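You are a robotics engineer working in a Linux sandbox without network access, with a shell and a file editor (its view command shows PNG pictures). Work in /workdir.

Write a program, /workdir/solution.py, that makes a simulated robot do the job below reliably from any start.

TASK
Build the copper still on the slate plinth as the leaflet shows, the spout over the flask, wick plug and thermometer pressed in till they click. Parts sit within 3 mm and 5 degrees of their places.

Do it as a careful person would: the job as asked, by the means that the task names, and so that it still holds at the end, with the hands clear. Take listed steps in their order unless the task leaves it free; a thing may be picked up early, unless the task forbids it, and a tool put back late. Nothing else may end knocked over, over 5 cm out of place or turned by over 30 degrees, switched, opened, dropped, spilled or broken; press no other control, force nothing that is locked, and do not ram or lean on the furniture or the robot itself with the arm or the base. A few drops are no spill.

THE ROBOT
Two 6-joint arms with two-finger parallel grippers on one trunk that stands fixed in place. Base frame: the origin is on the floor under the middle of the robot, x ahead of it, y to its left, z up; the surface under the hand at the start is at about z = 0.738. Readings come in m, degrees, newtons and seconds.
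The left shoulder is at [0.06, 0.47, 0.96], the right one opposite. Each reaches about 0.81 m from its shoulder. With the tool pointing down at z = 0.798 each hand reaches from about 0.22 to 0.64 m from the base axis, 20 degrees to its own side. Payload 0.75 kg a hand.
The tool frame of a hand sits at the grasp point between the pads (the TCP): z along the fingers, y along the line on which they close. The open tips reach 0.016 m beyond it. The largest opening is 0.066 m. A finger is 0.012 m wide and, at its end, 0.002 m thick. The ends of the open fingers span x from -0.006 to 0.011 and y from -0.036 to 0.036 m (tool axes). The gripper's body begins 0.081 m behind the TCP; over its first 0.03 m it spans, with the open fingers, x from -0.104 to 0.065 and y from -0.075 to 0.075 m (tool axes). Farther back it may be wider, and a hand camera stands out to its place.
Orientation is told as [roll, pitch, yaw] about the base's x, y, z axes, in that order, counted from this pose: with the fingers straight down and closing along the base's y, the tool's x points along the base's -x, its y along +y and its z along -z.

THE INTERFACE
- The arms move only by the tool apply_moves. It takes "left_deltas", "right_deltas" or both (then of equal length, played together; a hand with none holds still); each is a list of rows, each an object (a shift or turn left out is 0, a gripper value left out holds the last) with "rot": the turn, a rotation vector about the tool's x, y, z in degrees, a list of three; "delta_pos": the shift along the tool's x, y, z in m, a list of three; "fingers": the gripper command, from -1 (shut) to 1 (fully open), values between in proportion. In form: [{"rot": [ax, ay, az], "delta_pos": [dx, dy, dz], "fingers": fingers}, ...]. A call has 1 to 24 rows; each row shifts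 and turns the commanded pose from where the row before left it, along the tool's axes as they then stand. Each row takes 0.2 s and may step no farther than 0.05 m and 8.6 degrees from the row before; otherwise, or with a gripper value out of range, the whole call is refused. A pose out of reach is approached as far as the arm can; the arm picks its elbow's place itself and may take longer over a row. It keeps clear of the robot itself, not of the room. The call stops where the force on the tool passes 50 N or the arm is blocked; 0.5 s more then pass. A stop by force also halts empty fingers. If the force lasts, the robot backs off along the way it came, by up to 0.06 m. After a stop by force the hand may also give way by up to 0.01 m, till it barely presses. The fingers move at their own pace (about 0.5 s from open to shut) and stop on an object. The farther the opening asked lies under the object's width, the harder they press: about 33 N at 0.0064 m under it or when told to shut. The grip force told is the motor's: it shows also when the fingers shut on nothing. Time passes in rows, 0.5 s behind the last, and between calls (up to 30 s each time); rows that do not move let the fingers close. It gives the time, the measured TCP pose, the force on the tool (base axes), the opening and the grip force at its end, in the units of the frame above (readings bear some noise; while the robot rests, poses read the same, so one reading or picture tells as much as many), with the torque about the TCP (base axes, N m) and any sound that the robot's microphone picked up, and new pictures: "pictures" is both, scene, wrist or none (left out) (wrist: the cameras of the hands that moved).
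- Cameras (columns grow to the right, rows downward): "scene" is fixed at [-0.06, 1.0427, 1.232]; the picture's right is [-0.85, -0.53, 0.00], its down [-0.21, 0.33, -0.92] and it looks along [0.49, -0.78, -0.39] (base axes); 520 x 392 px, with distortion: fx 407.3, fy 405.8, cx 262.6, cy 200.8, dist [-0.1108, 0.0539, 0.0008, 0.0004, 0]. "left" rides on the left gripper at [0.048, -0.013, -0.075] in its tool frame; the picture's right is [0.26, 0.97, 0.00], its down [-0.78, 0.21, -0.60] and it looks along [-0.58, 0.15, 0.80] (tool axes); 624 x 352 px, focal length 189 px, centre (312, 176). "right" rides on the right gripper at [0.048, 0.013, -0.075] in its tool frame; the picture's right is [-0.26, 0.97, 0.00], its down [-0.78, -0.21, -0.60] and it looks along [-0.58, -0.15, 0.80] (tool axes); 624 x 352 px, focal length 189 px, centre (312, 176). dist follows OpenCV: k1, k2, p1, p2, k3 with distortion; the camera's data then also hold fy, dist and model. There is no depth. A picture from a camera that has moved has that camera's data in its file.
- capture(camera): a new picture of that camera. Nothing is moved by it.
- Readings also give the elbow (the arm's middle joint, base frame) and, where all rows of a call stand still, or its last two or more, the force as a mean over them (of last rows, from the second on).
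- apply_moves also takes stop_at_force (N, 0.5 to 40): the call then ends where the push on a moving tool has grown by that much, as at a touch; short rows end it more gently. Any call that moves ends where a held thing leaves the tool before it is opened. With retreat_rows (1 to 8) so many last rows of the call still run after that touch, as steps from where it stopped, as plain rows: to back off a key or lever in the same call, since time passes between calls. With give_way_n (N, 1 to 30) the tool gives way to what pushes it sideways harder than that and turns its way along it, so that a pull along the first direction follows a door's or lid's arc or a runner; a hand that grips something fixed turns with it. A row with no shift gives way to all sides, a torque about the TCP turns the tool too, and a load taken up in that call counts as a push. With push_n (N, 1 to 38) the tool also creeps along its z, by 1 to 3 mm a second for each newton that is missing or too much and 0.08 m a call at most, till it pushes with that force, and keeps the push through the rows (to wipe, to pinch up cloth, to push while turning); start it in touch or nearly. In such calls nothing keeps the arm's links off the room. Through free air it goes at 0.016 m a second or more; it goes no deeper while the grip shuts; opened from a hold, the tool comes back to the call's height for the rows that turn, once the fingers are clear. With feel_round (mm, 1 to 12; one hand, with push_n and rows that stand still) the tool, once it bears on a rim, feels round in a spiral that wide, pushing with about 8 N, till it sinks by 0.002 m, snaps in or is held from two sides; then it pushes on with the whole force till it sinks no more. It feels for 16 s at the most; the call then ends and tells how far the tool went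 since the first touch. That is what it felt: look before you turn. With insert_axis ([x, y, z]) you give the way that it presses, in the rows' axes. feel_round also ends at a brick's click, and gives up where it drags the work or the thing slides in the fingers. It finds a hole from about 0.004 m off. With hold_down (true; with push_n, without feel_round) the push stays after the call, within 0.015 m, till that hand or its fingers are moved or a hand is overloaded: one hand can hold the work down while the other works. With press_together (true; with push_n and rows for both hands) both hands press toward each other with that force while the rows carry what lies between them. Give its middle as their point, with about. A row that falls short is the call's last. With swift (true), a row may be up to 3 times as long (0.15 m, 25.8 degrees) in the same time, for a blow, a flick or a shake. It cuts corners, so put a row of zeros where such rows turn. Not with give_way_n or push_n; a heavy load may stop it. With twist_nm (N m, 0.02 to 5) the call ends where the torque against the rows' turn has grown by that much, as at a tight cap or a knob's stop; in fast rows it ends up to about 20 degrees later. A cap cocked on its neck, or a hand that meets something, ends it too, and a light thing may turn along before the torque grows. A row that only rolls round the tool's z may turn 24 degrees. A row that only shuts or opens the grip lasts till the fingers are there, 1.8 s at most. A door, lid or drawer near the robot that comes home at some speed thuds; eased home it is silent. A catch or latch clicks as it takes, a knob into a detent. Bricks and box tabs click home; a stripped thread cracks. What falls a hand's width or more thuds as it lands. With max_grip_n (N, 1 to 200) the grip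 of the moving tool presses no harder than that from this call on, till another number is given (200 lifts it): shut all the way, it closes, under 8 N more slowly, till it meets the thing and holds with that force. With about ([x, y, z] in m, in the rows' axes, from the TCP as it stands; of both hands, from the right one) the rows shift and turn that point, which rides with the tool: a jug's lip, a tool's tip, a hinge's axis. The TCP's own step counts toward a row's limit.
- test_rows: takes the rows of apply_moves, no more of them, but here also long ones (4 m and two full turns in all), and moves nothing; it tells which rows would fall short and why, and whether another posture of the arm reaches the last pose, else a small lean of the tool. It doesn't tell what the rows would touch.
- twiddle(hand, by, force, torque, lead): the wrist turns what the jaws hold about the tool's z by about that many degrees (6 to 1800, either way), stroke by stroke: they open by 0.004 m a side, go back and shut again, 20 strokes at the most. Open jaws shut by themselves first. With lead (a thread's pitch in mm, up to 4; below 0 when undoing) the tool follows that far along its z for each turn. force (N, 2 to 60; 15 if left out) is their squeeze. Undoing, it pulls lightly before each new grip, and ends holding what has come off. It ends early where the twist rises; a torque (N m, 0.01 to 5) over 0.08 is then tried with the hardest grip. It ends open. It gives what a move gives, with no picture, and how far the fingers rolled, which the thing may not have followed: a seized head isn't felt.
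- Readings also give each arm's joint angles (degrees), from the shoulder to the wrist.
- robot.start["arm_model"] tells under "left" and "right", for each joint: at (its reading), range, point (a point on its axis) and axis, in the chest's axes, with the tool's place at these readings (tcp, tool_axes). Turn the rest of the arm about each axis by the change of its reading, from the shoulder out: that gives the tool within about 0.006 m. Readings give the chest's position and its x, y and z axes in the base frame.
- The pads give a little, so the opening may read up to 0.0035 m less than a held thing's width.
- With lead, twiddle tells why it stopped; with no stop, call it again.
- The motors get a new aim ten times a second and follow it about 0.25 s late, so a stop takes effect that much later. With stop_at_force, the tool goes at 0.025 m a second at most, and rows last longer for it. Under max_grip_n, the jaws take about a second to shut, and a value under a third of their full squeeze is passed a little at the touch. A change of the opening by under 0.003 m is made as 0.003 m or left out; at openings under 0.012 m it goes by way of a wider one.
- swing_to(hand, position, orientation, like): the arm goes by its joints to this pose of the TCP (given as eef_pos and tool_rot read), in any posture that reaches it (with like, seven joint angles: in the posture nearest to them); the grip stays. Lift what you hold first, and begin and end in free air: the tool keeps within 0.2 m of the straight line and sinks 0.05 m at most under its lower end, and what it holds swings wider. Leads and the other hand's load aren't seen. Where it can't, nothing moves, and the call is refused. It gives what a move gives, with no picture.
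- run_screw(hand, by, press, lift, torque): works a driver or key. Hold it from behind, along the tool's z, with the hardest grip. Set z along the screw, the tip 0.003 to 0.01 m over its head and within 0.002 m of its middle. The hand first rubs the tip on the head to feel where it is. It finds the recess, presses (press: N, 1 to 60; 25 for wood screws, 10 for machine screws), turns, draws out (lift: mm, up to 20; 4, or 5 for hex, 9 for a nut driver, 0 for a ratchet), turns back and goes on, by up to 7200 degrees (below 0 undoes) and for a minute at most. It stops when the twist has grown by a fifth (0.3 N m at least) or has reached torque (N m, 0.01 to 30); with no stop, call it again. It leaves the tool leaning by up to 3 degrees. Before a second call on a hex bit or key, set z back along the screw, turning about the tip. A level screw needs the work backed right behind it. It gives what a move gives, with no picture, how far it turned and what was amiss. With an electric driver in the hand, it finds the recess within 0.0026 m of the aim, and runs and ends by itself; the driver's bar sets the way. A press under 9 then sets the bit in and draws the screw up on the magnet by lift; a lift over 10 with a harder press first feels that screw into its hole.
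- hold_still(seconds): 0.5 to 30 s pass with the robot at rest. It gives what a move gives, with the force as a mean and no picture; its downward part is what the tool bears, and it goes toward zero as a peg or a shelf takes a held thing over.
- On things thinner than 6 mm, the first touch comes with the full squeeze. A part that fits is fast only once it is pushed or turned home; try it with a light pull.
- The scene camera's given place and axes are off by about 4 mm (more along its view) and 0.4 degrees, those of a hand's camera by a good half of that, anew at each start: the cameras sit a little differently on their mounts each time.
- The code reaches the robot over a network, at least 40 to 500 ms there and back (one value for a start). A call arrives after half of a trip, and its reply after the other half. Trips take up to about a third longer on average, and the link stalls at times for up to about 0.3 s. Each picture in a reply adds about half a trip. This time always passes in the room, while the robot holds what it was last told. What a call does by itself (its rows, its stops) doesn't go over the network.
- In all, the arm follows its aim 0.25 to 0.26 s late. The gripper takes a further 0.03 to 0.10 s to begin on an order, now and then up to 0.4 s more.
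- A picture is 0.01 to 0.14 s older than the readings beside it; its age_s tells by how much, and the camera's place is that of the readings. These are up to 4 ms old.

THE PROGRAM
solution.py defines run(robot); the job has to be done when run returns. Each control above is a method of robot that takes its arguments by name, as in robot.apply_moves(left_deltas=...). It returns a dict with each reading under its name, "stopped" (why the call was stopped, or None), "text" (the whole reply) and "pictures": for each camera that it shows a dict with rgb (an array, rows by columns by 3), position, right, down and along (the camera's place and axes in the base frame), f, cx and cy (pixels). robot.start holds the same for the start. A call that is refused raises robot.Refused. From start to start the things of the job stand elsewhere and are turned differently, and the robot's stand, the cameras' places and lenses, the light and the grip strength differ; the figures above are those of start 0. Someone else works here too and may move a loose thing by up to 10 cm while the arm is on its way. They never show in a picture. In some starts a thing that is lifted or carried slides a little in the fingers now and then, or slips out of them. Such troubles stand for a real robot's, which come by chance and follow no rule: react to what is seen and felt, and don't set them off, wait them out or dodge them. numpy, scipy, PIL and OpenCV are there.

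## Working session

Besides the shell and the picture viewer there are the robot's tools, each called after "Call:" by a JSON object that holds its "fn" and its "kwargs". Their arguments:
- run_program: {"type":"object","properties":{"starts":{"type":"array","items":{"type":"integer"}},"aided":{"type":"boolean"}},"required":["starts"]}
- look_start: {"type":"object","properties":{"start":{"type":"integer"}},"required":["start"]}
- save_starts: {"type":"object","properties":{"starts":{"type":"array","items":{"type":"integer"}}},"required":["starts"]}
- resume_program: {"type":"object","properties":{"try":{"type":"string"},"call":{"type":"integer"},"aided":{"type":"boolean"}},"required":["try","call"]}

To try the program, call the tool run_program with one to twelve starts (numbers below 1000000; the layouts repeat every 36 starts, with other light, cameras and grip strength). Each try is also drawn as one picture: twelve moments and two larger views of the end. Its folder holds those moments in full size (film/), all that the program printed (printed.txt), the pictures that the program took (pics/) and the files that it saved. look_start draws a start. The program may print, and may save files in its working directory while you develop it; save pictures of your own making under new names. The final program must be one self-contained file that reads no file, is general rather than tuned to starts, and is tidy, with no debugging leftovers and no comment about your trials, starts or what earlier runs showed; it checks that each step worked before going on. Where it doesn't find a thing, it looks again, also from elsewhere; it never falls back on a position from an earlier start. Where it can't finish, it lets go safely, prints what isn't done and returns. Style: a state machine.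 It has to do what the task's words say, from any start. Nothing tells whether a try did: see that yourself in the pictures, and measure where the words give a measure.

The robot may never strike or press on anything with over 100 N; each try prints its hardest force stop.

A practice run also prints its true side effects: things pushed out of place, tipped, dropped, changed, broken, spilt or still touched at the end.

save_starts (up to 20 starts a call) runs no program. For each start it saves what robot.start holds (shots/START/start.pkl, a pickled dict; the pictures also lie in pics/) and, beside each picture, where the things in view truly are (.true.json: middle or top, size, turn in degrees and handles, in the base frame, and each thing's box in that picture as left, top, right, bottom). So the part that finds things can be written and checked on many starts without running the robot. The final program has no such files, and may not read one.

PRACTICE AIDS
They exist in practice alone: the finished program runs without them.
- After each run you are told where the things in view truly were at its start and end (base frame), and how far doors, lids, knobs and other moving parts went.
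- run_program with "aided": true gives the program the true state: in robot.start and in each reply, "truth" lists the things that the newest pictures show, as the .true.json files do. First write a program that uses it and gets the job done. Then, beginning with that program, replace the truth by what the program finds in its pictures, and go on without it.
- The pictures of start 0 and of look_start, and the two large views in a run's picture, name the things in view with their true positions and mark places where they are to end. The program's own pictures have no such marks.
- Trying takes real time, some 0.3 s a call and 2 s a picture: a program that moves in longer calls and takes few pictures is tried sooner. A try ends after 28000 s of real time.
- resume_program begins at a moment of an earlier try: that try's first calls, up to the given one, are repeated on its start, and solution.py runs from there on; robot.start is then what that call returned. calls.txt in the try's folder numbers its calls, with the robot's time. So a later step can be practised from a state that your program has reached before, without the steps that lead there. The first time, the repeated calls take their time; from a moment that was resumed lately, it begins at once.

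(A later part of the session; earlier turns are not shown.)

View /workdir/v/o.png

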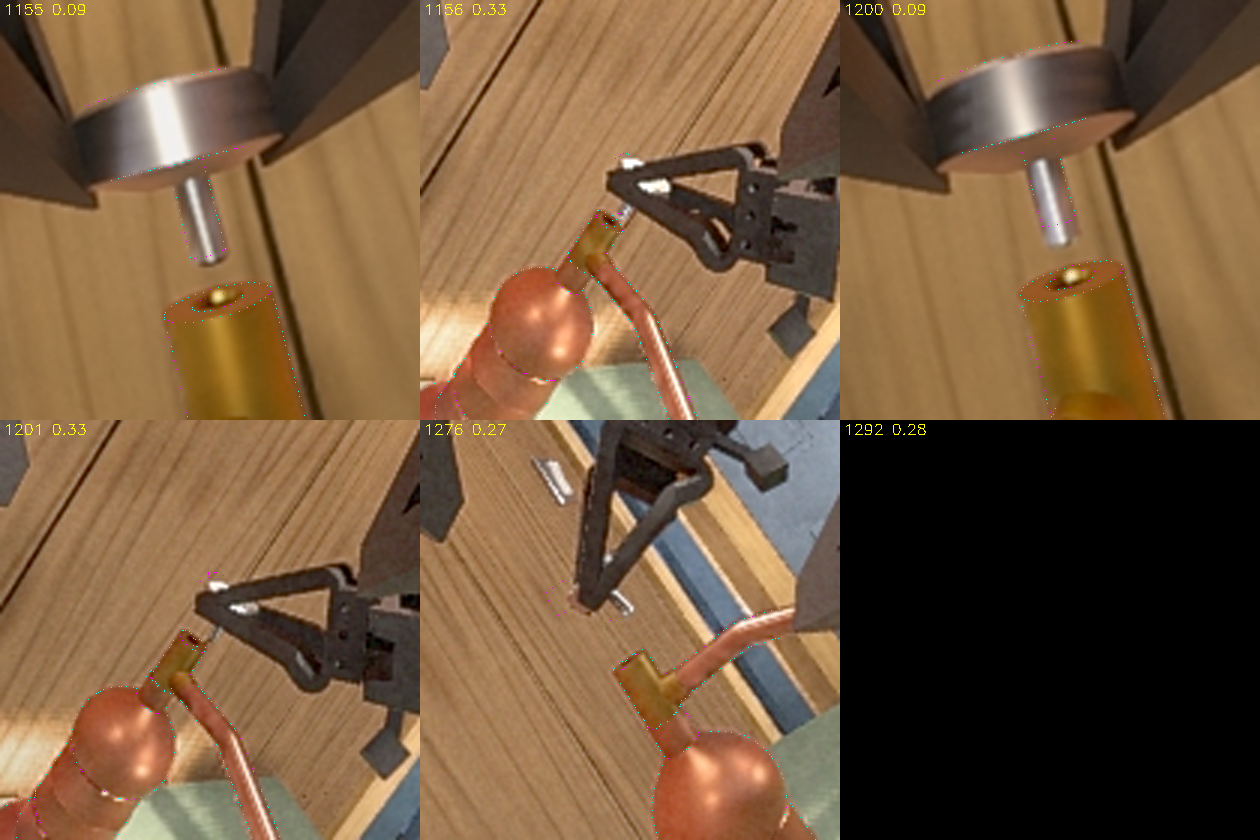

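```bash
cd /workdir && cat src/j_job.py
```

```text
# ---------------------------------------------------------------- the job

# Where the left hand takes pictures of the table (x, y, lean); the right hand's places are their mirror images.
SURVEY = [(0.26, 0.44, 0), (0.40, 0.42, 0), (0.53, 0.40, 10), (0.53, 0.20, 15), (0.50, 0.03, 28), (0.38, 0.02, 12),
          (0.39, 0.20, 0), (0.27, 0.04, 6), (0.26, 0.17, 0), (0.26, 0.30, 0)]
PLAINEST_FIRST = ["plinth", "boiler", "cooler", "coil", "pillar", "dome", "column", "burner", "holder", "pipe", "sieve",
                  "stove", "flask", "thermometer", "wick"]
ATTEMPTS = 10       # with one part
TROUBLES = 15       # in the whole job
CAUGHT = 7.6        # the gap over its seat (mm) under which a plug stands in its hole


def next_try(misses):
    """The offset (mm) at which a part most likely goes into its seat, after it bore on the rim at the misses."""
    spots = np.stack(np.meshgrid(*[np.linspace(-4, 4, 21)] * 2), -1).reshape(-1, 2)
    chance = np.exp(-0.5 * (spots ** 2).sum(1) / 1.1 ** 2) + 0.01
    for miss in misses:
        chance *= 1 - 0.85 * np.exp(-0.5 * ((spots - miss) ** 2).sum(1) / 0.9 ** 2)
    return spots[np.argmax(np.exp(-0.5 * cdist(spots, spots) ** 2 / 0.9 ** 2) @ chance)]


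class Job:
    """The state machine. Each state is a method that gives the next one."""

    def __init__(self, robot):
        self.world = World(robot)
        self.step = self.leg = self.spin = self.lead = self.home = None
        self.views, self.inspected, self.anchored, self.surveys = [], [], [], 0
        self.eyes, self.touches, self.unsure = [], [], False
        self.attempts, self.troubles, self.fumbles, self.pushes = dict.fromkeys(SHAPES, 0), 0, 0, 0

    def run(self):
        """Goes through the states and tells what is left undone."""
        state, things = self.begin, self.world.things
        while state and self.troubles < 2 * TROUBLES:
            try:
                state = state()
            except (Trouble, ValueError, self.world.robot.Refused) as trouble:
                print("trouble:", trouble)
                state = self.recover
        missing = [step.name for step in STEPS if not (things[step.name].built and things[step.name].known)]
        print("Not in place: " + ", ".join(missing) if missing else "The still is built.")

    @property
    def part(self):
        return self.world.things[self.step.name]

    # Getting about.

    def space(self, arm, *partner_at):
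        world = self.world
        return Space(world, arm, arm.opening, world.bodies(arm.load), arm.load, [world.other(arm).angles, *partner_at])

    def clearance(self, arm):
        return self.space(arm).gaps(arm.angles[None]).min()

    def go(self, arm, angles):
        """Takes the arm to the joint angles. Where it is hemmed in, the other arm makes room, or less clearance has to do."""
        other = self.world.other(arm)
        for care in (1.0, 0.3):
            if self.go_to_any(self.space(arm), [angles], care):
                return
            if not other.load and self.go_to_any(self.space(other), [REST], care) and self.go_to_any(self.space(arm), [angles], care):
                return
        raise Trouble(f"the {arm.hand} arm finds no free way")

    def park(self, arm):
        if np.abs(arm.angles - REST).max() > 8:
            self.go(arm, REST)

    def go_to_any(self, space, choices, care=1.0):
        """Takes the arm to the first of the joint angles to which there is a way; False if there is none."""
        for q in islice(choices, 12):
            route = space.route(q, care)
            if route is not None:
                space.arm.travel(route)
                return True
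        return False

    def watch(self, space, point, slant, others):
        """Takes the arm to where its camera shows the point; False if there is no such place."""
        screens = [b for b in space.bodies if b.shape.distance(apply(inv(b.T), point[None]), 1.0)[0] > 0.035]

        def shows(eye):
            aside = unit(np.cross(UP, point - eye)) * 0.015
            return (not hidden(eye, point + np.array([-aside, 0 * aside, aside]), screens).any() and
                    (cdist(np.linspace(eye, point, 20)[:17], space.partner[:, :3]) - space.partner[:, 3]).min() > 0.004)

        return self.go_to_any(space, (q for q, eye in islice(viewpoints(space, point, slant, others), 150) if shows(eye)))

    # The states that find things.

    def begin(self):
        """Measures the cameras' mounts and takes the arms to rest."""
        for arm in self.world.arms:
            arm.grip(WIDEST)
            measured = self.world.measure_mount(arm)
            self.park(arm)
            if not measured:
                self.world.measure_mount(arm)
        return self.survey

    def survey(self):
        """Takes pictures from all over the table; after a search in vain, with the hands turned another way."""
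        world, swivel = self.world, (15, 80, -50)[self.surveys % 3]
        self.views, self.inspected, self.surveys, self.unsure = [], [], self.surveys + 1, False
        for arm, side in zip(world.arms, (1, -1)):
            self.park(world.other(arm))
            arm.grip(WIDEST)
            for x, y, lean in SURVEY:
                spot, space = np.array([x, side * y, world.floor + 0.225]), self.space(arm)
                away = heading(spot - arm.shoulder)
                T = pose(spot, rot(2, away) @ rot(1, 180 - lean) @ rot(2, away + side * swivel))
                choices = arm.solve_near(np.array([shifted(T, rise * UP) for rise in (0, 0.06, 0.12)]), REST)
                if self.go_to_any(space, (q for q in choices if np.isfinite(q).all() and space.gaps(q[None]).min() >= FAR)):
                    self.views.append(world.picture(arm))
            self.park(arm)
        return self.calibrate

    def calibrate(self):
        """Ties each arm to the plinth, which tells how far it is off its readings."""
        world = self.world
        for arm in world.arms[::-1] * 2:
            views = [view for view in self.views if view.arm is arm]
            if arm not in self.anchored:
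                arm.hue = table_hue(views, world.floor)
            for view in views:
                judge_colours(view, world.floor)
            if arm not in self.anchored and anchor(world, views):
                self.anchored.append(arm)
        return self.review if len(self.anchored) == 2 else self.survey if self.surveys < 6 else self.finish

    def review(self):
        """Forgets the things that the pictures don't show where they were, unless they are built in."""
        doubted = self.world.review(self.views)
        built = [thing for thing in self.world.things.values() if thing.built and thing.known and thing not in doubted]
        for thing in doubted:
            thing.known = thing.built and any(np.linalg.norm((other.T - thing.T)[:2, 3]) < 0.006 and
                                              (ORDER[other.name] > ORDER[thing.name] or thing.shape.radius < 0.035)
                                              for other in built)
        return self.search

    def homes(self, thing):
        """The poses that a thing has when it sits in another, each with that other."""
        things = self.world.things
        homes = [(seat_pose(self.world, step), things[step.base]) for step in STEPS
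                 if step.name == thing.name and self.attempts[step.name]]
        if thing.name == "pipe":
            homes.append((things["holder"].T @ PIPE_IN_HOLDER, things["holder"]))
        return [(T, base) for T, base in homes if base.known]

    def was_inspected(self, body):
        return any(np.linalg.norm(body.middle - spot) < 0.025 for spot in self.inspected)

    def locate(self, finder, thing):
        """Takes in where the thing is, if the views show that for sure; else gives the finds worth a closer look."""
        world, leads = self.world, []
        for T, base in self.homes(thing):
            body = thing.body.at(T)
            views = nearest(self.views, body)
            found = world.stray(body, views, T) or body
            if support(found, views, world.bodies(thing)) > (0.33 if found is body else 0.4):
                world.put(thing, found.T, scatter(1, 0.7), base)
                return []
            leads.append(Find(1.0, body, 0.2))
        rests, finds = resting_poses(thing.name), []
        for ways in (rests,) if thing.shape.radius < 0.025 else (rests[:1], rests[1:] * (self.surveys > 1 or thing.moved)):
            finds = sorted(finds + finder.finds(thing, ways, 3 + 3 * self.surveys), key=lambda find: -find.merit)
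            for find in finds:
                close = self.was_inspected(find.body)
                if close:
                    views = nearest(self.views, find.body)
                    find.body, find.support = orient(world, find.body, ways or rests[:1], views)
                    if find.merit < 0.175 and self.surveys > 1:
                        find.body, find.support = prop(find.body, views, world.bodies(thing))
                rivals = [other.merit for other in finds if np.linalg.norm(other.body.middle - find.body.middle) > 0.02]
                plain = upright(find.body.T) and thing.name != "wick" and find.merit > 1.3 * max(rivals, default=0)
                sharp = find.support > 0.41 and (find.contrast > 0.08 or thing.name == "flask")
                if (close or plain) and (sharp or find.merit > (0.175 if close else 0.215)):
                    world.put(thing, find.body.T, scatter(3, 0.1, 0.2, 3) if upright(find.body.T) else scatter(2, 3, 0.7, 6))
                    thing.built = False
                    return []
        return [find for find in leads + finds if find.merit > 0.07 / self.surveys and not self.was_inspected(find.body)]

    def search(self):
        """Looks in the pictures for all things whose place is not known."""
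        world, leads = self.world, []
        missing = [world.things[name] for name in PLAINEST_FIRST if not world.things[name].known]
        finder = Finder(world, self.views)
        for thing in missing:
            leads += self.locate(finder, thing)
        if any(thing.known for thing in missing):
            world.review(self.views)
            return self.search
        world.ground = Ground(finder)
        if leads and len(self.inspected) < 3 + 2 * self.surveys:
            self.lead = max(leads, key=lambda find: find.merit * find.body.shape.radius ** 0.3).body
            return self.inspect
        self.views = []
        return self.choose

    def inspect(self):
        """Takes close pictures of a place where a thing may be."""
        world, spot, eyes = self.world, self.lead.middle, []
        arm = min(world.arms, key=lambda each: np.linalg.norm(each.shoulder - spot))
        self.inspected.append(spot)
        self.park(world.other(arm))
        space = self.space(arm)
        space.floor += max(thing.shape.high[2] for thing in world.things.values() if not thing.known)
        while len(eyes) < 3 and self.watch(space, spot, 62, eyes):
            self.views.append(world.look(arm)[0])
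            judge_colours(self.views[-1], world.floor)
            eyes.append(arm.camera.T[:3, 3])
        return self.search

    # The states that build.

    def choose(self):
        """Picks the next step of the leaflet and plans the next move for it."""
        world, things = self.world, self.world.things
        self.leg, self.eyes = None, []
        self.step = next((step for step in STEPS if not (things[step.name].built and things[step.name].known)), None)
        if self.step is None or self.attempts[self.step.name] >= ATTEMPTS or self.troubles >= TROUBLES:
            return self.finish
        if self.unsure or not (self.part.known and things["plinth"].known):
            return self.survey if self.surveys < 4 else self.finish
        self.fumbles = 0
        for arm in world.arms:
            arm.snapped = False
        aside, height, lean = self.misplacement()
        if self.step.clicks and aside < 3.2 and height < min(self.step.depth + 1.5, 11) and lean < 16 and self.pushes < 3:
            return self.push_home
        self.leg = self.preparation() or plan(world, self.step)
        self.step, self.surveys = self.leg.step, 0
        self.attempts[self.step.name] += 1
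        return self.approach

    def preparation(self):
        """A move that has to come before the step: the empty plinth comes nearer, or a part goes out of the way."""
        world, plinth = self.world, self.world.things["plinth"]
        if self.attempts["plinth"] < ATTEMPTS and not any(thing.known and thing.parent is plinth for thing in world.things.values()):
            leg = plan_tow(world, world.table.T @ self.home if plinth.moved else plinth.T)
            if leg:
                return leg
        for later in in_the_way(world, self.step):
            if self.attempts[later.name] < 3:
                with suppress(Trouble):
                    return plan(world, later, aside=True)
        return None

    def see_part(self, arm, slack=None):
        """Looks at the part, which may have moved within the slack."""
        if not self.world.look(arm, {self.part: slack})[1].get(self.part):
            raise Trouble(f"the {self.part.name} is not where it was")

    def misplacement(self):
        """How far the part is off its seat: aside and in height (mm), and by lean or turn (degrees)."""
        T, seat = self.part.T, seat_pose(self.world, self.step)
        off = (T - seat)[:3, 3] / MM
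        return math.hypot(*off[:2]), abs(off[2]), max(angle_between(T[:3, k], seat[:3, k]) for k in (2, 0)[:1 + self.step.keyed])

    def approach(self):
        """Goes over the part and sees that it is still there."""
        world, part, arm = self.world, self.part, self.leg.arm
        self.park(world.other(arm))
        arm.grip(open_for(self.step))
        planned, self.eyes = part.body.middle, [arm]
        self.go(arm, arm.reach(shifted(part.T @ self.leg.grip, pick_rise(self.step, part.T) * UP), self.leg.pick))
        self.see_part(arm, scatter(8, 1, 0.3, 10))
        if np.linalg.norm(part.body.middle - planned) > 0.008:
            return self.choose
        return self.tow if part.name == "plinth" else self.poise

    def shut(self):
        arm = self.leg.arm
        arm.grip(0.0)
        if not -5.5 < arm.opening / MM - self.step.width < 2.5:
            raise Trouble(f"the fingers missed the {self.step.name}")

    def tow(self):
        """Takes the plinth by a ring and slides it nearer."""
        world, step, plinth, arm = self.world, self.step, self.part, self.leg.arm
        arm.line(shifted(plinth.T @ self.leg.grip, 0.008 * UP))
        self.see_part(arm)
        arm.settle(shifted(plinth.T @ self.leg.grip, 0.004 * UP), pad_point(step), 1.0)
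        arm.sink(pad_point(step), 0.012)
        arm.relax()
        self.shut()
        self.home, plinth.moved = self.home if plinth.moved else plinth.local, True
        start, end, lag = arm.T, self.target() @ inv(plinth.T) @ arm.T, np.zeros(3)
< truncated lines 293-364 >
...    return leg.onto.T @ leg.goal if leg and not leg.final else seat_pose(self.world, self.step)

    def goal(self, gap=0.0, aside=(0, 0)):
        """The tool's pose that holds the part so many mm over and beside its target."""
        return shifted(self.target() @ self.spin @ inv(self.part.local), np.r_[aside, gap] * MM)

    def carry(self):
        """Takes the part over its target; in another posture, if it has swung on the way."""
        world, step, leg, arm = self.world, self.step, self.leg, self.leg.arm
        rise = (pick_rise if leg.onto is world.table else seat_rise)(step, self.target())
        for _ in range(3):
            axis = self.part.local[:3, 2]
            self.spin, leg.place = plan_carry(world, step, arm, self.target(), rise)
            self.go(arm, arm.reach(self.goal(rise / MM), leg.place))
            world.look(arm)
            if angle_between(axis, self.part.local[:3, 2]) < 4:
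                break
        return self.set_down if leg.onto is world.table else self.align

    def feet(self):
        """The points of the held part that have to meet its seat, in the tool frame."""
        return apply(self.part.local, PIPE_FEET if self.step.name == "pipe" else np.zeros((1, 3)))

    def foot(self):
        return self.feet().mean(0)

    def offset(self):
        """Where the feet of the held part are, from their goal (mm); the highest one tells the height."""
        offsets = (apply(self.leg.arm.T, self.feet()) - apply(self.goal(), self.feet())) / MM
        return np.r_[offsets.mean(0)[:2], offsets[:, 2].max()]

    def look_with_all(self, touched=False):
        """Looks with each camera that is on the work. What the part is to go on has to be there, but may give way to a touch."""
        world, onto, feet = self.world, self.leg.onto, apply(self.leg.arm.T, self.feet())
        root = world.things["plinth"] if self.leg.final else onto
        for thing in world.things.values():
            if touched and thing.built and abs(flat(feet - thing.T[:3, 3])).min() < 0.01:
                world.loosen(thing, scatter(0.5, 0.1))
        seen = [world.look(eye, {root: scatter(6, 0, 0, 5)})[1] for eye in self.eyes]
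        told = [each.get(thing) for each in seen for thing in [onto] + [root] * touched]
        if False in told and True not in told:
            raise Trouble(f"the {onto.name} is not where it was")

    def post_helper(self):
        """Takes the other hand to where its camera sees the farthest foot over its seat, from a new side."""
        world, arm = self.world, self.leg.arm
        helper, rim = world.other(arm), apply(self.goal(self.step.depth + 3), self.feet()[-1])
        if self.watch(self.space(helper, self.leg.place), rim, 25, [self.eyes[-1].camera.T[:3, 3]]):
            self.eyes = [arm, helper]
            world.look(helper)

    def align(self):
        """Brings the part down close to its seat, with both cameras on it."""
        step, arm = self.step, self.leg.arm
        self.eyes, self.touches = [arm], []
        self.world.other(arm).grip(WIDEST)
        self.post_helper()
        for gap in [step.depth + step.over + 9] + [step.depth + 9] * (step.over > 10):
            arm.line(self.goal(gap), pace=0.3)
            arm.settle(self.goal(gap), self.foot(), 1.2, 2.5)
            self.look_with_all()
        if len(self.feet()) > 1:
            self.post_helper()
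        return self.insert

    def hover(self, gap, level, aside, across, **options):
        """Holds the part at that gap so that the shoulder alone will take it to aside at that level (all mm)."""
        arm = self.leg.arm
        slope = arm.slope(self.foot())
        arm.settle(self.goal(gap, aside + slope * (gap - level)), self.foot(), across, 1.6,
                   0.35 if self.step.name == "pipe" else 0.8, slope, **options)

    def sink_to(self, gap):
        return self.leg.arm.sink(self.foot(), (self.offset()[2] - gap) * MM)

    def truing(self, play):
        """The shift (mm), within the play of its seat, that keeps the held part truest to the leaflet."""
        arm = self.leg.arm
        off = (drawn_place(self.world, self.step) - self.target())[:2, 3] / MM * self.leg.final
        off -= self.step.settling * unit((arm.T[:3, 3] - arm.shoulder)[:2])
        return off * min(1.0, play / (np.linalg.norm(off) + 1e-9))

    def insert(self):
        """Lines the part up just over its seat and takes it past the rim."""
        step, arm = self.step, self.leg.arm
        aside = next_try(self.touches) if self.touches else self.truing(0.7 * (step.name == "thermometer"))
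        arm.line(self.goal(step.depth + 7, aside + 7 * arm.slope(self.foot())), pace=0.2)
        arm.follow([arm.angles + [0, 0.3, 0, 0, 0, 0]], pace=0.2)
        self.look_with_all()
        self.hover(step.depth + 4, CAUGHT if step.clicks else step.depth, aside, 0.45)
        bears = self.sink_to(-5 if step.clicks else step.depth - 3)
        trail = (arm.trail - apply(self.goal(), self.foot())) / MM
        self.touches.append(trail[np.argmax(trail[:, 2] < max(step.depth, trail[-1, 2]) + 0.8), :2])
        if bears and step.clicks:
            return self.press
        return self.lower if self.offset()[2] < step.depth - 3 else self.retry

    def retry(self):
        """The part bore on the rim: lifts it for a try a little to the side."""
        step = self.step
        self.leg.arm.line(self.goal(max(self.offset()[2], step.depth) + 9), pace=0.3)
        if len(self.touches) > 9:
            raise Trouble(f"the {step.name} does not go in")
        self.look_with_all(touched=True)
        if len(self.touches) % 3 == 0:
            self.post_helper()
        return self.insert

    def lower(self):
        """Lowers the part in its seat."""
        step, arm = self.step, self.leg.arm
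        while self.offset()[2] > 7:
            gap = self.offset()[2]
            arm.line(self.goal(max(gap - 9, 3.5), self.truing(1.1)), pace=0.15, learn=False)
            if self.offset()[2] > gap - 1.5 and self.sink_to(gap - 3):
                return self.retry
        self.look_with_all(touched=True)
        if self.offset()[2] > 8.5:
            return self.retry
        arm.settle(self.goal(1.3, self.truing(1.1)), self.foot(), 0.35, 1.0, 0.7, tries=9, learn=False)
        self.sink_to(2.2)
        return self.release if self.offset()[2] < min(0.55 * step.depth, 5) else self.retry

    def snapped(self):
        return self.step.clicks and any(arm.snapped for arm in self.world.arms)

    def bear_down(self, arm, point, anchor):
        """Presses harder and harder at a point (in the tool frame), under the anchor pose; tells the force before each push."""
        for _ in range(24):
            if max(arm.bearing(), np.linalg.norm(arm.wrench[:3]) - 2) > 40 or np.linalg.norm((arm.T - anchor)[:2, 3]) > 0.007:
                break
            yield arm.bearing()
            arm.push(2.0 if arm.load else 3.5, apply(arm.T, point), anchor)

    def press(self):
        """Presses the held plug into its hole while it stays upright; let go half way in, the wick can spring out."""
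        world, step, arm = self.world, self.step, self.leg.arm
        anchor = self.goal(step.depth, self.touches[-1])
        for force in self.bear_down(arm, self.foot(), anchor):
            gap = self.offset()[2]
            keels = gap < 5 and np.linalg.norm((arm.T - anchor)[:2, 3]) > 0.14 * step.band * MM
            if self.snapped() or keels or force > np.interp(gap, *step.bears):
                break
        if self.snapped():
            return self.release
        felt = self.offset()[2]
        world.loosen(self.part, sliding(arm, 1.0, 0.5, 0.2, 1.5))
        self.look_with_all(touched=True)
        if (felt + self.offset()[2]) / 2 < CAUGHT:
            return self.release
        arm.relax()
        return self.retry

    def push_home(self):
        """Presses a plug from above with the finger tips, which draw it upright, till it has clicked and sits flat."""
        world, step, part = self.world, self.step, self.part
        self.attempts[step.name] += 1
        self.pushes += 1
        arm, q = plan_push(world, step)
        R = forward(arm.shoulder, q)[:3, :3]
        tip = FINGER_TIP[0] + (FINGER_TIP[1] - FINGER_TIP[0]) * ramp(R[2, 0], 0.12, -0.12)

        def over(gap, drawn=0.4):
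            head = apply(part.T, step.head * MM * UP)
            return pose(head + drawn * (seat_pose(world, step)[:3, 3] - head) * [1, 1, 0] + gap * MM * UP - R @ tip, R)

        self.eyes = [arm]
        self.park(world.other(arm))
        self.go(arm, arm.reach(over(25), q))
        self.see_part(arm)
        arm.grip(PUSHING_OPENING)
        arm.line(over(12), pace=0.3)
        arm.settle(over(11), tip, 0.7, 2.0, 1.5)
        arm.line(over(3), pace=0.2)
        arm.settle(over(2.5), tip, 0.8, 1.5, 1.5, learn=False)
        arm.sink(tip, 0.012)
        after = 0
        for force in self.bear_down(arm, tip, over(0, 1.0)):
            after += self.snapped()
            if after > 3 and force > 22:
                break
        arm.relax()
        arm.line(over(25), pace=0.3)
        arm.grip(open_for(step))
        if self.snapped():
            world.put(part, seat_pose(world, step), scatter(0.2, 0.4), world.things[step.base])
        world.loosen(part, scatter(0.2, 0.2, 2.5))
        return self.check

    def set_down(self):
        """Puts the part on the table, to grip it anew."""
        arm = self.leg.arm
        arm.line(self.goal(7), pace=0.3)
        self.hover(4.5, 0, np.zeros(2), 2.0)
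        if not self.sink_to(-8):
            raise Trouble(f"nothing bears the {self.step.name}")
        self.eyes = [arm]
        return self.release

    def release(self):
        """Lets go and draws the fingers up."""
        world, step, part, arm = self.world, self.step, self.part, self.leg.arm
        arm.relax()
        arm.grip(open_for(step))
        world.leave(arm, self.leg.onto)
        world.loosen(part, scatter(0.6, 1.5, 2.0, 0.5))
        if part.parent is world.table:
            world.lay(part)
        if self.leg.final:
            seat = seat_pose(world, step)
            square = pose(seat[:3, 3], turn_between(part.T[:3, 2], seat[:3, 2]) @ part.T[:3, :3])
            world.tie(part, part.parent, square, seat[:3, 3], scatter(0.2, 0.4, 2.5, 100) if step.clicks else scatter(1.2, 0.1, 0.2, 100))
        arm.line(shifted(arm.T, pick_rise(step, part.T) * UP), pace=0.3)
        return self.check

    def see_spout(self, view):
        """Makes sure which way the cooler's spout points; from elsewhere, if the view doesn't show it."""
        arm, eyes = view.arm, []
        while not find_spout(self.world, view) and len(eyes) < 3:
            eyes.append(view.camera[:3, 3])
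            self.watch(self.space(arm), apply(self.part.T, SPOUT.middle), 68, eyes)
            view, _ = self.world.look(arm)

    def check(self):
        """Sees that the part sits as it should."""
        world, step, part = self.world, self.step, self.part
        looks = [world.look(eye) for eye in self.eyes]
        moved = world.stray(part.body, [view for view, _ in looks], self.target())
        if moved:
            world.put(part, moved.T, scatter(2.5, 1.5), part.parent)
            looks = [world.look(eye) for eye in self.eyes]
            if part.parent is world.table:
                world.lay(part)
        if not any(seen.get(part) for _, seen in looks) and not self.snapped():
            raise Trouble(f"the {part.name} has not stayed where it was put")
        if step.name == "cooler" and self.leg.final:
            self.see_spout(looks[0][0])
        aside, height, lean = self.misplacement()
        part_off, seat_off = (np.linalg.norm((T - drawn_place(world, step))[:2, 3]) / MM for T in (part.T, seat_pose(world, step)))
        true_enough = part_off < max(2.2, seat_off + 0.3) or self.attempts[step.name] >= 3
        part.built = self.snapped() if step.clicks else max(aside, height) < 2.8 and lean < 3.5 and true_enough
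        pushes = 3 if lean > 3.5 else step.name == "wick"       # the wick can click in askew by too little to be seen
        return self.push_home if self.snapped() and self.pushes < pushes else self.choose

    # The states after a mishap, and the last one.

    def recover(self):
        """Frees the hands, to look where things are now."""
        world = self.world
        self.troubles, self.fumbles, self.unsure = self.troubles + 1, self.fumbles + 1, True
        for arm in world.arms:
            if arm.holds() and self.fumbles < 4 and not self.is_down():
                return self.put_aside
        for arm in self.eyes:
            with suppress(Trouble):
                self.let_go(arm)
        if self.eyes and self.snapped():
            world.put(self.part, seat_pose(world, self.step), scatter(0.3, 0.5), world.things[self.step.base])
            self.part.built = True
        elif self.eyes:
            self.part.known = self.part.built
        self.leg, self.eyes = None, []
        return self.survey if self.troubles < TROUBLES and self.surveys < 3 else self.finish

    def is_down(self):
        """Whether the held part is in its seat or on the table, where it can be let go."""
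        aside, height, _ = self.misplacement()
        return self.snapped() or self.part.body.bottom < self.world.floor + 0.006 or aside < 5 and height < min(self.step.depth - 2, 10)

    def let_go(self, arm):
        """Opens the fingers, with whatever they hold let down on what is under it, and draws them up."""
        if arm.load:
            self.world.leave(arm, self.world.table)
            with suppress(Trouble):
                arm.relax()
                if arm.opening > 2 * MM and not self.is_down():
                    arm.sink(np.zeros(3), self.part.body.bottom - self.world.floor)
        arm.grip(max(arm.opening, open_for(self.step)))
        if self.clearance(arm) < 0.02:
            arm.line(shifted(arm.T, pick_rise(self.step, self.part.T) * UP), pace=0.3)

    def put_aside(self):
        """Chooses a free spot for the held part, to begin with it afresh."""
        world, step, leg = self.world, self.step, self.leg
        self.eyes = [leg.arm]
        with suppress(Trouble):
            self.park(world.other(leg.arm))
        for rest, onto in rests(world, STEPS[ORDER[step.name]]):
            if leg.final or np.linalg.norm(rest - self.target()) > 0.02:
                with suppress(Trouble):
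                    plan_carry(world, step, leg.arm, rest, pick_rise(step, rest))
                    leg.goal, leg.onto = inv(onto.T) @ rest, onto
                    return self.lift if self.clearance(leg.arm) < 0.006 else self.carry
        raise Trouble(f"there is no free spot for the {step.name}")

    def finish(self):
        """Takes the hands clear."""
        for arm in self.world.arms * 2:
            with suppress(Trouble):
                self.park(arm)
        return None


def run(robot):
    Job(robot).run()
```

```bash
cd /workdir && sed -n 290,366p src/j_job.py; sed -n 1,150p src/h_plan.py
```

```text
        self.shut()
        self.home, plinth.moved = self.home if plinth.moved else plinth.local, True
        start, end, lag = arm.T, self.target() @ inv(plinth.T) @ arm.T, np.zeros(3)
        for share in (0.25, 0.5, 0.75, 0.95, 1.0):
            hold, goal = inv(arm.T) @ plinth.T, blend(start, end, share)
            arm.line(shifted(goal, lag), pace=0.15, learn=False)
            lag = np.clip(lag + (goal - arm.T)[:3, 3] * [1, 1, 0], -0.022, 0.022)
            T = arm.T @ hold
            world.put(plinth, pose(np.r_[T[:2, 3], world.floor], rot(2, heading(T[:3, 0]))), scatter(3, 0.02, 0.1, 2.5))
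            self.see_part(arm, scatter(8, 0, 0, 6))
        arm.relax()
        arm.grip(open_for(step))
        world.loosen(plinth, scatter(1, 0, 0, 1))
        arm.line(shifted(arm.T, 0.04 * UP), pace=0.3)
        self.see_part(arm, scatter(8, 0, 0, 6))
        return self.choose

    def poise(self):
        """Holds the open fingers just over the part, till it is seen to stay under them."""
        step, part, arm = self.step, self.part, self.leg.arm
        near = (pick_rise(step, part.T) - 0.016) * UP
        arm.line(shifted(part.T @ self.leg.grip, near))
        self.see_part(arm, scatter(8, 0, 0, 5))
        for _ in range(4):
            before = part.body.middle
            arm.settle(shifted(part.T @ self.leg.grip, near), pad_point(step), 0.8, 2.0, 1.2)
            self.see_part(arm, scatter(8, 0, 0, 5))
            if np.linalg.norm(part.body.middle - before) < MM:
                break
        return self.grasp

    def grasp(self):
        """Brings the open fingers down round the part and shuts them; if they land on it, begins anew."""
        world, step, part, arm = self.world, self.step, self.part, self.leg.arm
        pad, goal, part.moved = pad_point(step), part.T @ self.leg.grip, True
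        arm.line(shifted(goal, 0.002 * UP), pace=0.3)
        if (arm.T - goal)[2, 3] > 0.005 and all(arm.sink(pad, (arm.T - goal)[2, 3] - 0.004) for _ in range(2)):
            arm.line(shifted(goal, pick_rise(step, part.T) * UP), pace=0.3)
            world.loosen(part, scatter(3, 0, 0, 5))
            return self.choose
        arm.settle(goal, pad, 1.0, 0.9, 1.0, tries=8)
        self.shut()
        self.pushes = 0
        world.take(arm, part)
        if not step.endwise:
            world.square(arm, pad)
        return self.lift

    def lift(self):
        """Lifts the part and sees how it sits in the fingers."""
        arm, rise = self.leg.arm, seat_rise if self.misplacement()[0] < 10 else pick_rise
        arm.line(shifted(arm.T, rise(self.step, self.part.T) * UP))
        self.world.look(arm)
        return self.heave if self.part.shape.radius > 0.045 and lever(arm.angles) > 0.53 and self.stalls() else self.carry

    def stalls(self):
        """Tries whether the shoulder is too weak to lift the arm as it stands."""
        arm, start = self.leg.arm, self.leg.arm.angles
        return self.go_to_any(self.space(arm), [start - [0, 2.9, 0, 0, 0, 0]]) and arm.angles[1] > start[1] - 1.4

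    def heave(self):
        """Raises a big part on the stretched arm, with the hand tucked in as far as the shoulder needs it."""
        arm, start, space = self.leg.arm, self.leg.arm.angles, self.space(self.leg.arm)
        tucked = np.r_[start[:2], 22, start[3], math.copysign(100, start[4]), start[5]]
        self.go(arm, tucked)
        if self.stalls():
            folds = (tucked + [waist, 0, elbow, 0, 18 * (start[4] > 0), 0] for elbow in (20, 12, 0) for waist in (0, 12, -12, 24, -24))
            self.go_to_any(space, (q for q in folds if space.gaps(np.linspace(tucked, q, 25)).min() > 0.012), 0.3)
        self.go(arm, arm.angles - [0, 35, 0, 0, 0, 0])
        self.world.look(arm)
        return self.carry

    def target(self):
        leg = self.leg
        return leg.onto.T @ leg.goal if leg and not leg.final else seat_pose(self.world, self.step)

    def goal(self, gap=0.0, aside=(0, 0)):


# ---------------------------------------------------------------- keeping clear

PLATFORM = np.array([(-1.0, -1.0, 0.0), (0.175, 1.0, 0.84)])
SHOULDER_RADIUS = 0.095
FAR = 0.03
PUSHING_OPENING = 0.011
DRAG_RADIUS = 0.088     # the mean distance of the plinth's friction from its middle


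class Space:
    """What one arm, with its fingers so far open, has to keep clear of."""

    def __init__(self, world, arm, opening, bodies, load=None, partner_at=()):
        self.arm, self.bodies, self.floor, self.ground = arm, bodies, world.floor, world.ground
        self.points = np.vstack(both_fingers(FINGER_POINTS, opening))
        if load:
            points = load.shape.points
            self.points = np.vstack([self.points, apply(inv(arm.T) @ load.T, points[::1 + len(points) // 90])])
        partner, self.partner = world.other(arm), np.zeros((0, 4))
        fingers = np.vstack(both_fingers(np.array([(3, 4, 4), (0, 10, -22), (0, 15, -55)]) * MM, partner.opening))
        for q in partner_at:
            self.partner = np.vstack([self.partner, np.column_stack(partner.body_balls(q)),
                                      np.c_[apply(forward(partner.shoulder, q), fingers), [0.016, 0.022, 0.03] * 2]])

    def gaps(self, q):
        """For each row of joint angles the distance to each obstacle, up to FAR."""
        T = forward(self.arm.shoulder, q)
        middles, radii = self.arm.body_balls(q)
        points = np.concatenate([self.points @ np.swapaxes(T[:, :3, :3], 1, 2) + T[:, None, :3, 3], middles], 1)
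        radii = np.r_[np.zeros(len(self.points)), radii + 4 * MM] * np.ones((len(q), 1))
        as_read = points + (forward(SHOULDER[self.arm.hand], q - self.arm.bias) - T)[:, None, :3, 3]    # where the robot takes them to be
        columns = [points[..., 2] - self.floor - radii, box_distance(points, *PLATFORM) - radii,
                   box_distance(as_read, *PLATFORM) - radii - 6 * MM,
                   (np.linalg.norm(points - self.arm.shoulder, axis=2) - radii)[:, :-4] - SHOULDER_RADIUS]
        spots, radii = points.reshape(-1, 3), radii.ravel()
        if self.ground:
            columns.append(self.ground.distance(spots) - radii)
        if len(self.partner):
            columns.append((cdist(spots, self.partner[:, :3]) - self.partner[:, 3]).min(1) - radii - 0.012)
        spans = cdist(spots, np.reshape([body.middle for body in self.bodies], (-1, 3))) - radii[:, None]
        for body, span in zip(self.bodies, spans.T):
            gap = np.full(len(spots), FAR)
            k = np.flatnonzero(span < body.shape.radius + FAR)
            gap[k] = body.shape.distance(apply(inv(body.T), spots[k]), radii[k] + FAR) - radii[k]
            columns.append(gap)
        return np.minimum(np.stack([c.reshape(len(q), -1).min(1) for c in columns], 1), FAR)

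    def route(self, goal, care=1.0):
        """Joint angles to pass, in straight joint moves, from where the arm stands to the goal, if there is a way.

        The clearance that is kept goes with care."""
        arm, ends = self.arm, np.array([self.arm.angles, goal])
        poses, end_gaps = forward(arm.shoulder, ends), self.gaps(ends)
        nodes = list(ends)
        for q, T in zip(ends, poses):
            back = unit((arm.shoulder - T[:3, 3]) * [1, 1, 0])
            moves = [(4, 0), (8, 0), (13, 0), (19, 0), (26, 0), (5, 5), (10, 5), (17, 8), (25, 10), (3, 12), (12, 16)]
            nodes += list(arm.solve_near(np.array([shifted(T, (a * UP + b * back) / 100) for a, b in moves]), q))
            for wrist in (ends[0, 3:], ends[1, 3:], (0, 45, ends[0, 5]), (0, 45, ends[1, 5])):
                nodes += [np.r_[q[0], -25, 105, wrist], np.r_[q[0], -20, 70, wrist]]
        nodes = np.array([q for q in nodes if np.isfinite(q).all()])

        def clear(qs):
            T = forward(arm.shoulder, qs)
            away = cdist(T[:, :3, 3], poses[:, :3, 3]) + 0.001 * np.abs(qs[:, None, 3:] - ends[:, 3:]).max(2)
            need = np.minimum((np.minimum(0.7 * end_gaps, end_gaps - MM) + 0.15 * care * away[..., None]).min(1), 0.022 * care)
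            return (self.gaps(qs) >= need).all(1)

        nodes = nodes[np.r_[True, True, clear(nodes[2:])]]
        spans = np.abs(nodes[:, None] - nodes) * [1.0, 1.0, 0.7, 0.35, 0.35, 0.25]
        costs, tested = np.linalg.norm(spans, axis=2) + 8.0, set()
        costs += 60.0 * (nodes[:, None, 4] * nodes[:, 4] < 0) * (1 + 2 * (np.minimum(
            *np.meshgrid(*[forward(arm.shoulder, nodes)[:, 2, 3]] * 2)) < self.floor + 0.25))
        while True:
            lengths, before = dijkstra(costs, indices=1, return_predecessors=True)
            if not np.isfinite(lengths[0]):
                return None
            path = [0]
            while path[-1] != 1:
                path.append(before[path[-1]])
            for i, j in zip(path, path[1:]):
                if (i, j) not in tested:
                    tested.add((i, j))
                    if not clear(np.linspace(nodes[i], nodes[j], 4 + int(spans[i, j].sum() / 1.5))[1:-1]).all():
                        costs[i, j] = costs[j, i] = np.inf
                        break
            else:
                return nodes[path[1:]]


def strain(arm, q):
    """The cost of joint angles near their limits, a stretched elbow, a straight wrist or a shunned posture."""
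    shunned = sum(4 * np.exp(-np.sum((q - bad) ** 2, -1) / 20 ** 2) for bad in arm.shunned)
    q = q - arm.bias
    room = np.minimum(q - Q_LOW, Q_HIGH - q) / [15, 12, 22, 25, 12, 20]
    room = np.concatenate([room, (np.abs(q[..., 4:5]) - 7) / 25], -1)
    return np.where((room > 0).all(-1), (2.5 * np.maximum(1 - room, 0) ** 2).sum(-1) + shunned, np.inf)


# ---------------------------------------------------------------- choosing grips and ways

PITCHES = np.array([-148, -136, -126, -115, -100, -88, -76, -66, -56, -45, -30, -15, 0,
                    12, 24, 36, 46, 55, 63, 70, 77, 84, 92, 100, 115, 130, 142, 155])
TURNS = np.r_[0:360:15, 7, 22, 158, 173, 187, 202, 338, 353]


def grips(step):
    """Tool poses in the part's frame, by pitch about the line of the pads and turn about the part's axis."""
    pitched = rot(0, np.array([90, -90])) if step.endwise else rot(1, 180 - PITCHES[np.abs(PITCHES) <= step.pitch])
    R = rot(2, TURNS)[None] @ pitched[:, None]
    G = np.zeros(R.shape[:2] + (4, 4))
    G[..., :3, :3], G[..., 3, 3] = R, 1.0
    G[..., :3, 3] = (step.band * UP - R @ pad_point(step) / MM) * MM
    return G


def pad_point(step):
    """Where the part's axis passes between the pads, in the tool frame."""
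    return np.array([3.6 - 0.07 * step.reach, 0, 16 - step.reach]) * MM


def open_for(step):
    return min(WIDEST, (step.width + step.play) * MM)


def levelled(step, T, arm):
    """The same pose of a round part, told with its y axis level and, if it stands, across the arm."""
    if step.keyed:
        return T
    level = np.cross(UP, T[:3, 2] if abs(T[2, 2]) < 0.97 else T[:3, 3] - arm.shoulder)
    return T @ pose(rotation=rot(2, heading(T[:3, :3].T @ level) - 90))


def rate(space, tools, rise):
    """Cost and joint angles (for both ways of the wrist) of tool poses that are reached from above."""
    arm = space.arm
    qs = [arm.solve(tools + np.outer([0, 0, s * rise, 0], [0, 0, 0, 1])) for s in (0, 0.35, 1)]
    lean = np.degrees(np.arccos(np.clip(-tools[..., 2, 2], -1, 1)))
    cost = strain(arm, qs[0]) + 0.5 * strain(arm, qs[2]) + (lean[..., None] / 55) ** 2
    cost[~(np.ptp(qs, axis=0).max(-1) < 40)] = np.inf
    for q, least in zip(qs, (1.0 * MM, 1.0 * MM, 6 * MM)):
        k = np.isfinite(cost)
        if k.any():
            gaps = space.gaps(q[k])
            crowding = (1.2 * np.maximum(1 - gaps / 0.016, 0) ** 3).sum(1)
            cost[k] += np.where(gaps.min(1) > least, crowding, np.inf)
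    return cost, qs[0]
```

```bash
cd /workdir && cat src/g_world.py
```

```text
# ---------------------------------------------------------------- what is known of the room

MOUNT = {hand: pose([0.0478, side * 0.0125, -0.0747], Rotation.from_matrix(np.array(
    [[-side * 0.2558, 0.9667, 0], [-0.7757, -side * 0.2052, -0.5968], [-0.577, -side * 0.1528, 0.8023]]).T).as_matrix())
    for hand, side in (("left", -1), ("right", 1))}
POSTURE_ERROR = np.array([0.15, 0.25, 0.25, 0.3, 0.3, 0.3])
ARM_ERROR = np.r_[1.2, 1.2, 1.2, 3, 3, 3, POSTURE_ERROR, [4 * MM] * 3]
BALL = unit(np.array([(x, y, z) for x in (-1, 0, 1) for y in (-1, 0, 1) for z in (-1, 0, 1) if x or y or z]))


class FingerEdges(Shape):
    """The outline of the open fingers, by which a camera's place on its hand is measured."""

    def __init__(self):
        lines = [(FINGER_TIP[0], FINGER_TIP[1], 0.1, 0.9, 6), (FINGER_TIP[3], FINGER_HEEL[3], 0.03, 0.8, 40),
                 (FINGER_TIP[0], FINGER_HEEL[0], 0.03, 0.7, 40)]
        points = np.vstack([a + np.linspace(s0, s1, n)[:, None] * (b - a) for a, b, s0, s1, n in lines])
        runs = np.vstack([np.tile(unit(b - a), (n, 1)) for a, b, _, _, n in lines])
        runs = np.vstack([runs, runs * [1, -1, 1]])
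        self.creases = np.hstack([np.vstack(both_fingers(points, WIDEST)), runs, runs])
        self.solids = self.back = ()
        self.middle, self.radius = np.zeros(3), 0.0


class Thing:
    """A pose that hangs on a parent (an arm, another thing or nothing), with six entries in the world's covariance."""

    def __init__(self, name, parent, local, index):
        self.name, self.parent, self.local, self.index = name, parent, local, slice(index, index + 6)
        self.shape = SHAPES.get(name)
        self.found = False          # it has been found once
        self.known = False          # its place is known now
        self.moved = False          # a hand has been at it
        self.built = False          # it sits where the leaflet shows it

    @property
    def T(self):
        return self.parent.T @ self.local if self.parent else self.local

    @property
    def body(self):
        return Body(self.name, self.shape, self.T)

    def own_jacobian(self, pivot):
        T = self.T
        R = T[:3, :3]
        return np.block([[R, np.cross(R.T, pivot - T[:3, 3]).T], [0 * R, R]])

    def jacobian(self, pivot):
        J = self.parent.jacobian(pivot) if self.parent else np.zeros((6, STATES))
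        J[:, self.index] = self.own_jacobian(pivot)
        return J

    def correct(self, change):
        self.local = self.local @ pose(change[:3], turn(change[3:]))


def sliding(arm, shift, lean, height, spin):
    """The covariance by which an arm's load may move about the line between the pads, told about the load's middle."""
    carried = np.eye(6)
    carried[:3, 3:] = np.cross(np.eye(3), arm.load.body.middle - apply(arm.T, FINGER_TIP[:2].mean(0))).T
    return carried @ scatter(shift, lean, height, spin, arm.T[:3, 1]) @ carried.T


class World:
    """One Kalman filter over the arms' errors, the cameras' mounts, the table and all things on it."""

    def __init__(self, robot):
        self.robot, self.P = robot, np.zeros((STATES, STATES))
        self.arms = [Arm(robot, "left", 0), Arm(robot, "right", 15)]
        indices = iter(range(30, STATES, 6))
        self.table = Thing("table", None, pose([0.45, 0, 0.74]), next(indices))
        self.P[self.table.index, self.table.index] = scatter(0, 0, height=10)
        self.things = {name: Thing(name, self.table, np.eye(4), next(indices)) for name in SHAPES}
        for arm in self.arms:
            self.P[arm.index, arm.index] = np.diag(ARM_ERROR) ** 2
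            arm.camera = Thing("camera", arm, MOUNT[arm.hand], next(indices))
            self.P[arm.camera.index, arm.camera.index] = scatter(1.4, 0.25, height=3)
        self.ground = None
        self.frames = [*self.arms, *[arm.camera for arm in self.arms], self.table, *self.things.values()]

    @property
    def floor(self):
        return self.table.T[2, 3]

    def other(self, arm):
        return self.arms[arm is self.arms[0]]

    def bodies(self, *without):
        return [t.body for t in self.things.values() if t.known and t not in without]

    # The filter.

    def update(self, H, S, step, after=0.0):
        """Takes in that the quantities H x, of covariance S, were found at step with the covariance after."""
        K = np.linalg.solve(S, H @ self.P).T
        self.P -= K @ (S - after) @ K.T
        self.P = (self.P + self.P.T) / 2
        change = K @ step
        for frame in self.frames:
            frame.correct(change[frame.index])

    def loosen(self, thing, S):
        """The thing may have moved: adds a covariance, told in base axes about its middle."""
        back = np.linalg.inv(thing.own_jacobian(thing.body.middle))
        self.P[thing.index, thing.index] += back @ S @ back.T

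    def drift(self, arm, least=0.0):
        """The part of the arm's errors that goes with its posture changes as it moves."""
        keep = math.exp(-np.sum((arm.q - arm.settled_at) ** 2) / 35 ** 2 - least)
        arm.settled_at, i = arm.q.copy(), slice(arm.index.start + 6, arm.index.start + 12)
        self.P[i] *= keep
        self.P[:, i] *= keep
        self.P[i, i] += np.diag(POSTURE_ERROR ** 2) * (1 - keep ** 2)
        arm.correct(np.r_[np.zeros(6), arm.errors[6:12] * (keep - 1), np.zeros(3)])

    def hang(self, thing, parent):
        """From now on the thing moves with that parent."""
        T = thing.T
        old = thing.jacobian(T[:3, 3]) - parent.jacobian(T[:3, 3])
        A = np.eye(STATES)
        A[thing.index] = np.linalg.solve(thing.own_jacobian(T[:3, 3]), old)
        self.P = A @ self.P @ A.T
        thing.parent, thing.local = parent, inv(parent.T) @ T

    def put(self, thing, T, S, parent=None):
        """Forgets where the thing was: it is at T, within the covariance S, on the parent or the table."""
        thing.parent = parent or self.table
        thing.local, thing.known, thing.found = inv(thing.parent.T) @ T, True, True
        self.P[thing.index] = self.P[:, thing.index] = 0
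        self.loosen(thing, S)

    def tie(self, thing, frame, T, pivot, noise):
        """Takes in that the thing is at T, which moves with the frame, within the noise (about the pivot)."""
        H = thing.jacobian(pivot) - frame.jacobian(pivot)
        carried = T @ inv(thing.T)
        self.update(H, H @ self.P @ H.T + noise, np.r_[apply(carried, pivot) - pivot, rotvec(carried)])

    def doubt(self, thing, frame, pivot):
        """The covariance of a thing's pose as seen from a frame."""
        H = thing.jacobian(pivot) - frame.jacobian(pivot)
        return H @ self.P @ H.T

    # Pictures.

    def shoot(self, arm):
        """A picture from the resting arm, with the readings that go with it."""
        reply = arm.send([{"delta_pos": [0.0, 0.0, 0.0]}], pictures="wrist")
        self.other(arm).read(reply)
        for each in self.arms:
            self.drift(each)
            if each.load and not each.holds():
                each.give_up(f"the {each.load.name} left the tool")
        return reply["pictures"][arm.hand]

    def picture(self, arm):
        """A new view, with the hands masked out."""
        shot = self.shoot(arm)
        other = self.other(arm)
        balls = [middle + radius * BALL for middle, radius in zip(*other.body_balls(other.angles))]
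        view = View(shot, arm.camera.T, arm.fingers() + other.fingers() + balls)
        view.arm, view.q = arm, arm.q
        return view

    @contextmanager
    def recall(self, view):
        """Lets the arm stand, in thought, where it took the view."""
        arm, now = view.arm, view.arm.q
        arm.q = view.q
        self.drift(arm)
        view.camera = arm.camera.T
        yield arm
        view.camera, arm.q = arm.camera.T, now
        self.drift(arm)

    def measure_mount(self, arm):
        """Finds the camera's place on the hand from the open fingers in its picture."""
        view = View(self.shoot(arm), arm.camera.T)
        H = arm.jacobian(arm.T[:3, 3]) - arm.camera.jacobian(arm.T[:3, 3])
        S = H @ self.P @ H.T + scatter(0.2, 0.05)
        match = fit(view, Body("fingers", FingerEdges(), arm.T), S)
        if match and match.support > 0.5:
            self.update(H, S, match.step, match.covariance)
            return True
        return False

    def match(self, view, thing, slack=None):
        """Fits one thing to the view and takes in the result; slack is a covariance by which it may have moved.

        Gives True if it is there, False if it isn't and None if the view can't tell."""
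        arm, body = view.arm, thing.body
        view.camera = arm.camera.T
        others, sight = self.bodies(thing), body.middle - view.camera[:3, 3]
        distance, edges = np.linalg.norm(sight), Edges(view, body, others)
        H = thing.jacobian(body.middle) - arm.camera.jacobian(body.middle)
        S = H @ self.P @ H.T + scatter(0.2 + 1.2 * distance, 0.02 / body.shape.radius,
                                       0.3 + distance * (2 + 0.2 / body.shape.radius), axis=sight / distance)
        match = fit(view, body, S, others, edges)
        if match and slack is not None and match.merit < 0.7:
            moved = fit(view, body, S + slack, others, edges)
            gain = 0.23 if thing.parent in self.arms and match.merit > 0.3 else 0.1
            if moved and moved.merit > max(match.merit + gain, 0.35):
                match, S = moved, S + slack
                self.loosen(thing, slack)
        if match is None or match.merit < 0.27:
            return False if match and match.count > 50 else None
        self.update(H, S, match.step, match.covariance)
        return True

    def absorb(self, view, slack):
        """Fits all known things to the view; gives what it told of each."""
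        shown = [(len(Edges(view, t.body, self.bodies(t), cell=4)), t) for t in self.things.values() if t.known]
        seen = {thing: self.match(view, thing, slack.get(thing))
                for count, thing in sorted(shown, key=lambda pair: -pair[0]) if count >= 12}
        view.camera = view.arm.camera.T
        return seen

    def look(self, arm, slack=None):
        """Takes a picture and fits all known things to it; gives the view and what it told of each."""
        view, slack = self.picture(arm), {self.things["holder"]: scatter(6, 0, 0, 5), **(slack or {})}
        for each in self.arms:
            if each.load:
                self.loosen(each.load, sliding(each, 0.2, 0.08, 0.05, 0.3) * (each is arm))
                slack[each.load] = sliding(each, 2.5, 3, 0.2, 9)
        seen = self.absorb(view, slack)
        if seen.get(arm.load) is False:
            self.find_load(view)
            raise Trouble(f"the {arm.load.name} has swung between the fingers")
        if self.things["cooler"] in slack:
            find_spout(self, view)
        return view, seen

    def find_load(self, view):
        """Takes in how far the load of the view's arm has swung about the line between the pads, if that shows."""
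        arm, load = view.arm, view.arm.load
        S, pivot = sliding(arm, 3, 3, 0.5, 9), apply(arm.T, FINGER_TIP[:2].mean(0) - 0.006 * UP)
        poses = [nudged(load.T, np.r_[0, 0, 0, angle * arm.T[:3, 1]], pivot) for angle in np.radians(np.arange(-120, 121, 15))]
        matches = [match for match in (fit(view, load.body.at(T), S, self.bodies(load)) for T in poses) if match and match.count > 50]
        best = max(matches, key=lambda match: match.merit, default=None)
        if best and best.merit > 0.35:
            self.put(load, best.body.T, best.covariance + scatter(1, 1), arm)

    def review(self, views):
        """Fits all known things to earlier views afresh; gives those that the views speak against."""
        for arm in self.arms:
            self.P[arm.index, arm.index] += np.diag(0.2 * ARM_ERROR) ** 2
        votes = {thing: 0 for thing in self.things.values() if thing.known}
        for thing in votes:
            self.loosen(thing, scatter(2, 0, 0, 1) if thing.parent is self.table else scatter(0.5, 0.2))
        for view in views:
            with self.recall(view):
                for thing, there in self.absorb(view, {}).items():
                    votes[thing] += {True: 1, False: -1, None: 0}[there]
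        return [thing for thing in votes if votes[thing] < 0]

    def stray(self, body, views, seat):
        """The body at a pose nearby, but not sunk into its seat, that the views bear out clearly better, if there is one."""
        others = self.bodies(self.things[body.name])

        def merit(candidate):
            return sum(m.merit for m in (fit(view, candidate, scatter(0.7, 0.5), others) for view in views) if m)

        matches = [fit(view, body.at(shifted(body.T, rise * UP)), scatter(4, 6), others) for view in views for rise in (0, 0.01)]
        best = max((match.body for match in matches if match and (match.body.T - seat)[2, 3] > -0.003), key=merit, default=body)
        return best if merit(best) > merit(body) + 0.09 * len(views) else None

    # Taking and leaving things.

    def take(self, arm, thing):
        """The fingers have shut on the thing: it rides along with them."""
        self.drift(arm, 0.03)
        self.hang(thing, arm)
        arm.load, arm.held, thing.built = thing, arm.opening, False
        self.loosen(thing, sliding(arm, 0.4, 1.5, 2.0, 1.0))

    def square(self, arm, pad):
        """Takes in that the axis of the load runs square between the pads, at that point (in the tool frame)."""
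        T, across, pad = arm.load.T, arm.T[:3, 1], apply(arm.T, pad)
        axis = T[:3, 2]
        point = T[:3, 3] + axis * ((pad - T[:3, 3]) @ axis)
        squared = turn_between(axis, axis - across * (axis @ across))
        T = nudged(T, np.r_[across * ((pad - point) @ across), rotvec(squared)], point)
        noise = scatter(100, 0, 0.3, axis=across) + scatter(0, 100, 0, 0.5, axis=unit(np.cross(across, axis)))
        self.tie(arm.load, arm, T, point, noise)

    def leave(self, arm, parent):
        """The fingers have opened: the load stays on the parent."""
        self.drift(arm, 0.03)
        self.hang(arm.load, parent)
        arm.load = None

    def lay(self, thing):
        """Takes in that the thing rests on the table."""
        T, middle = thing.T, thing.body.middle
        if upright(T):
            T = nudged(T, np.r_[0, 0, 0, rotvec(turn_between(T[:3, 2], UP))], middle)
        T = shifted(T, (self.floor - thing.body.at(T).bottom) * UP)
        self.tie(thing, self.table, T, middle, scatter(100, 0.2 if upright(T) else 100, 0.3, 100))
```

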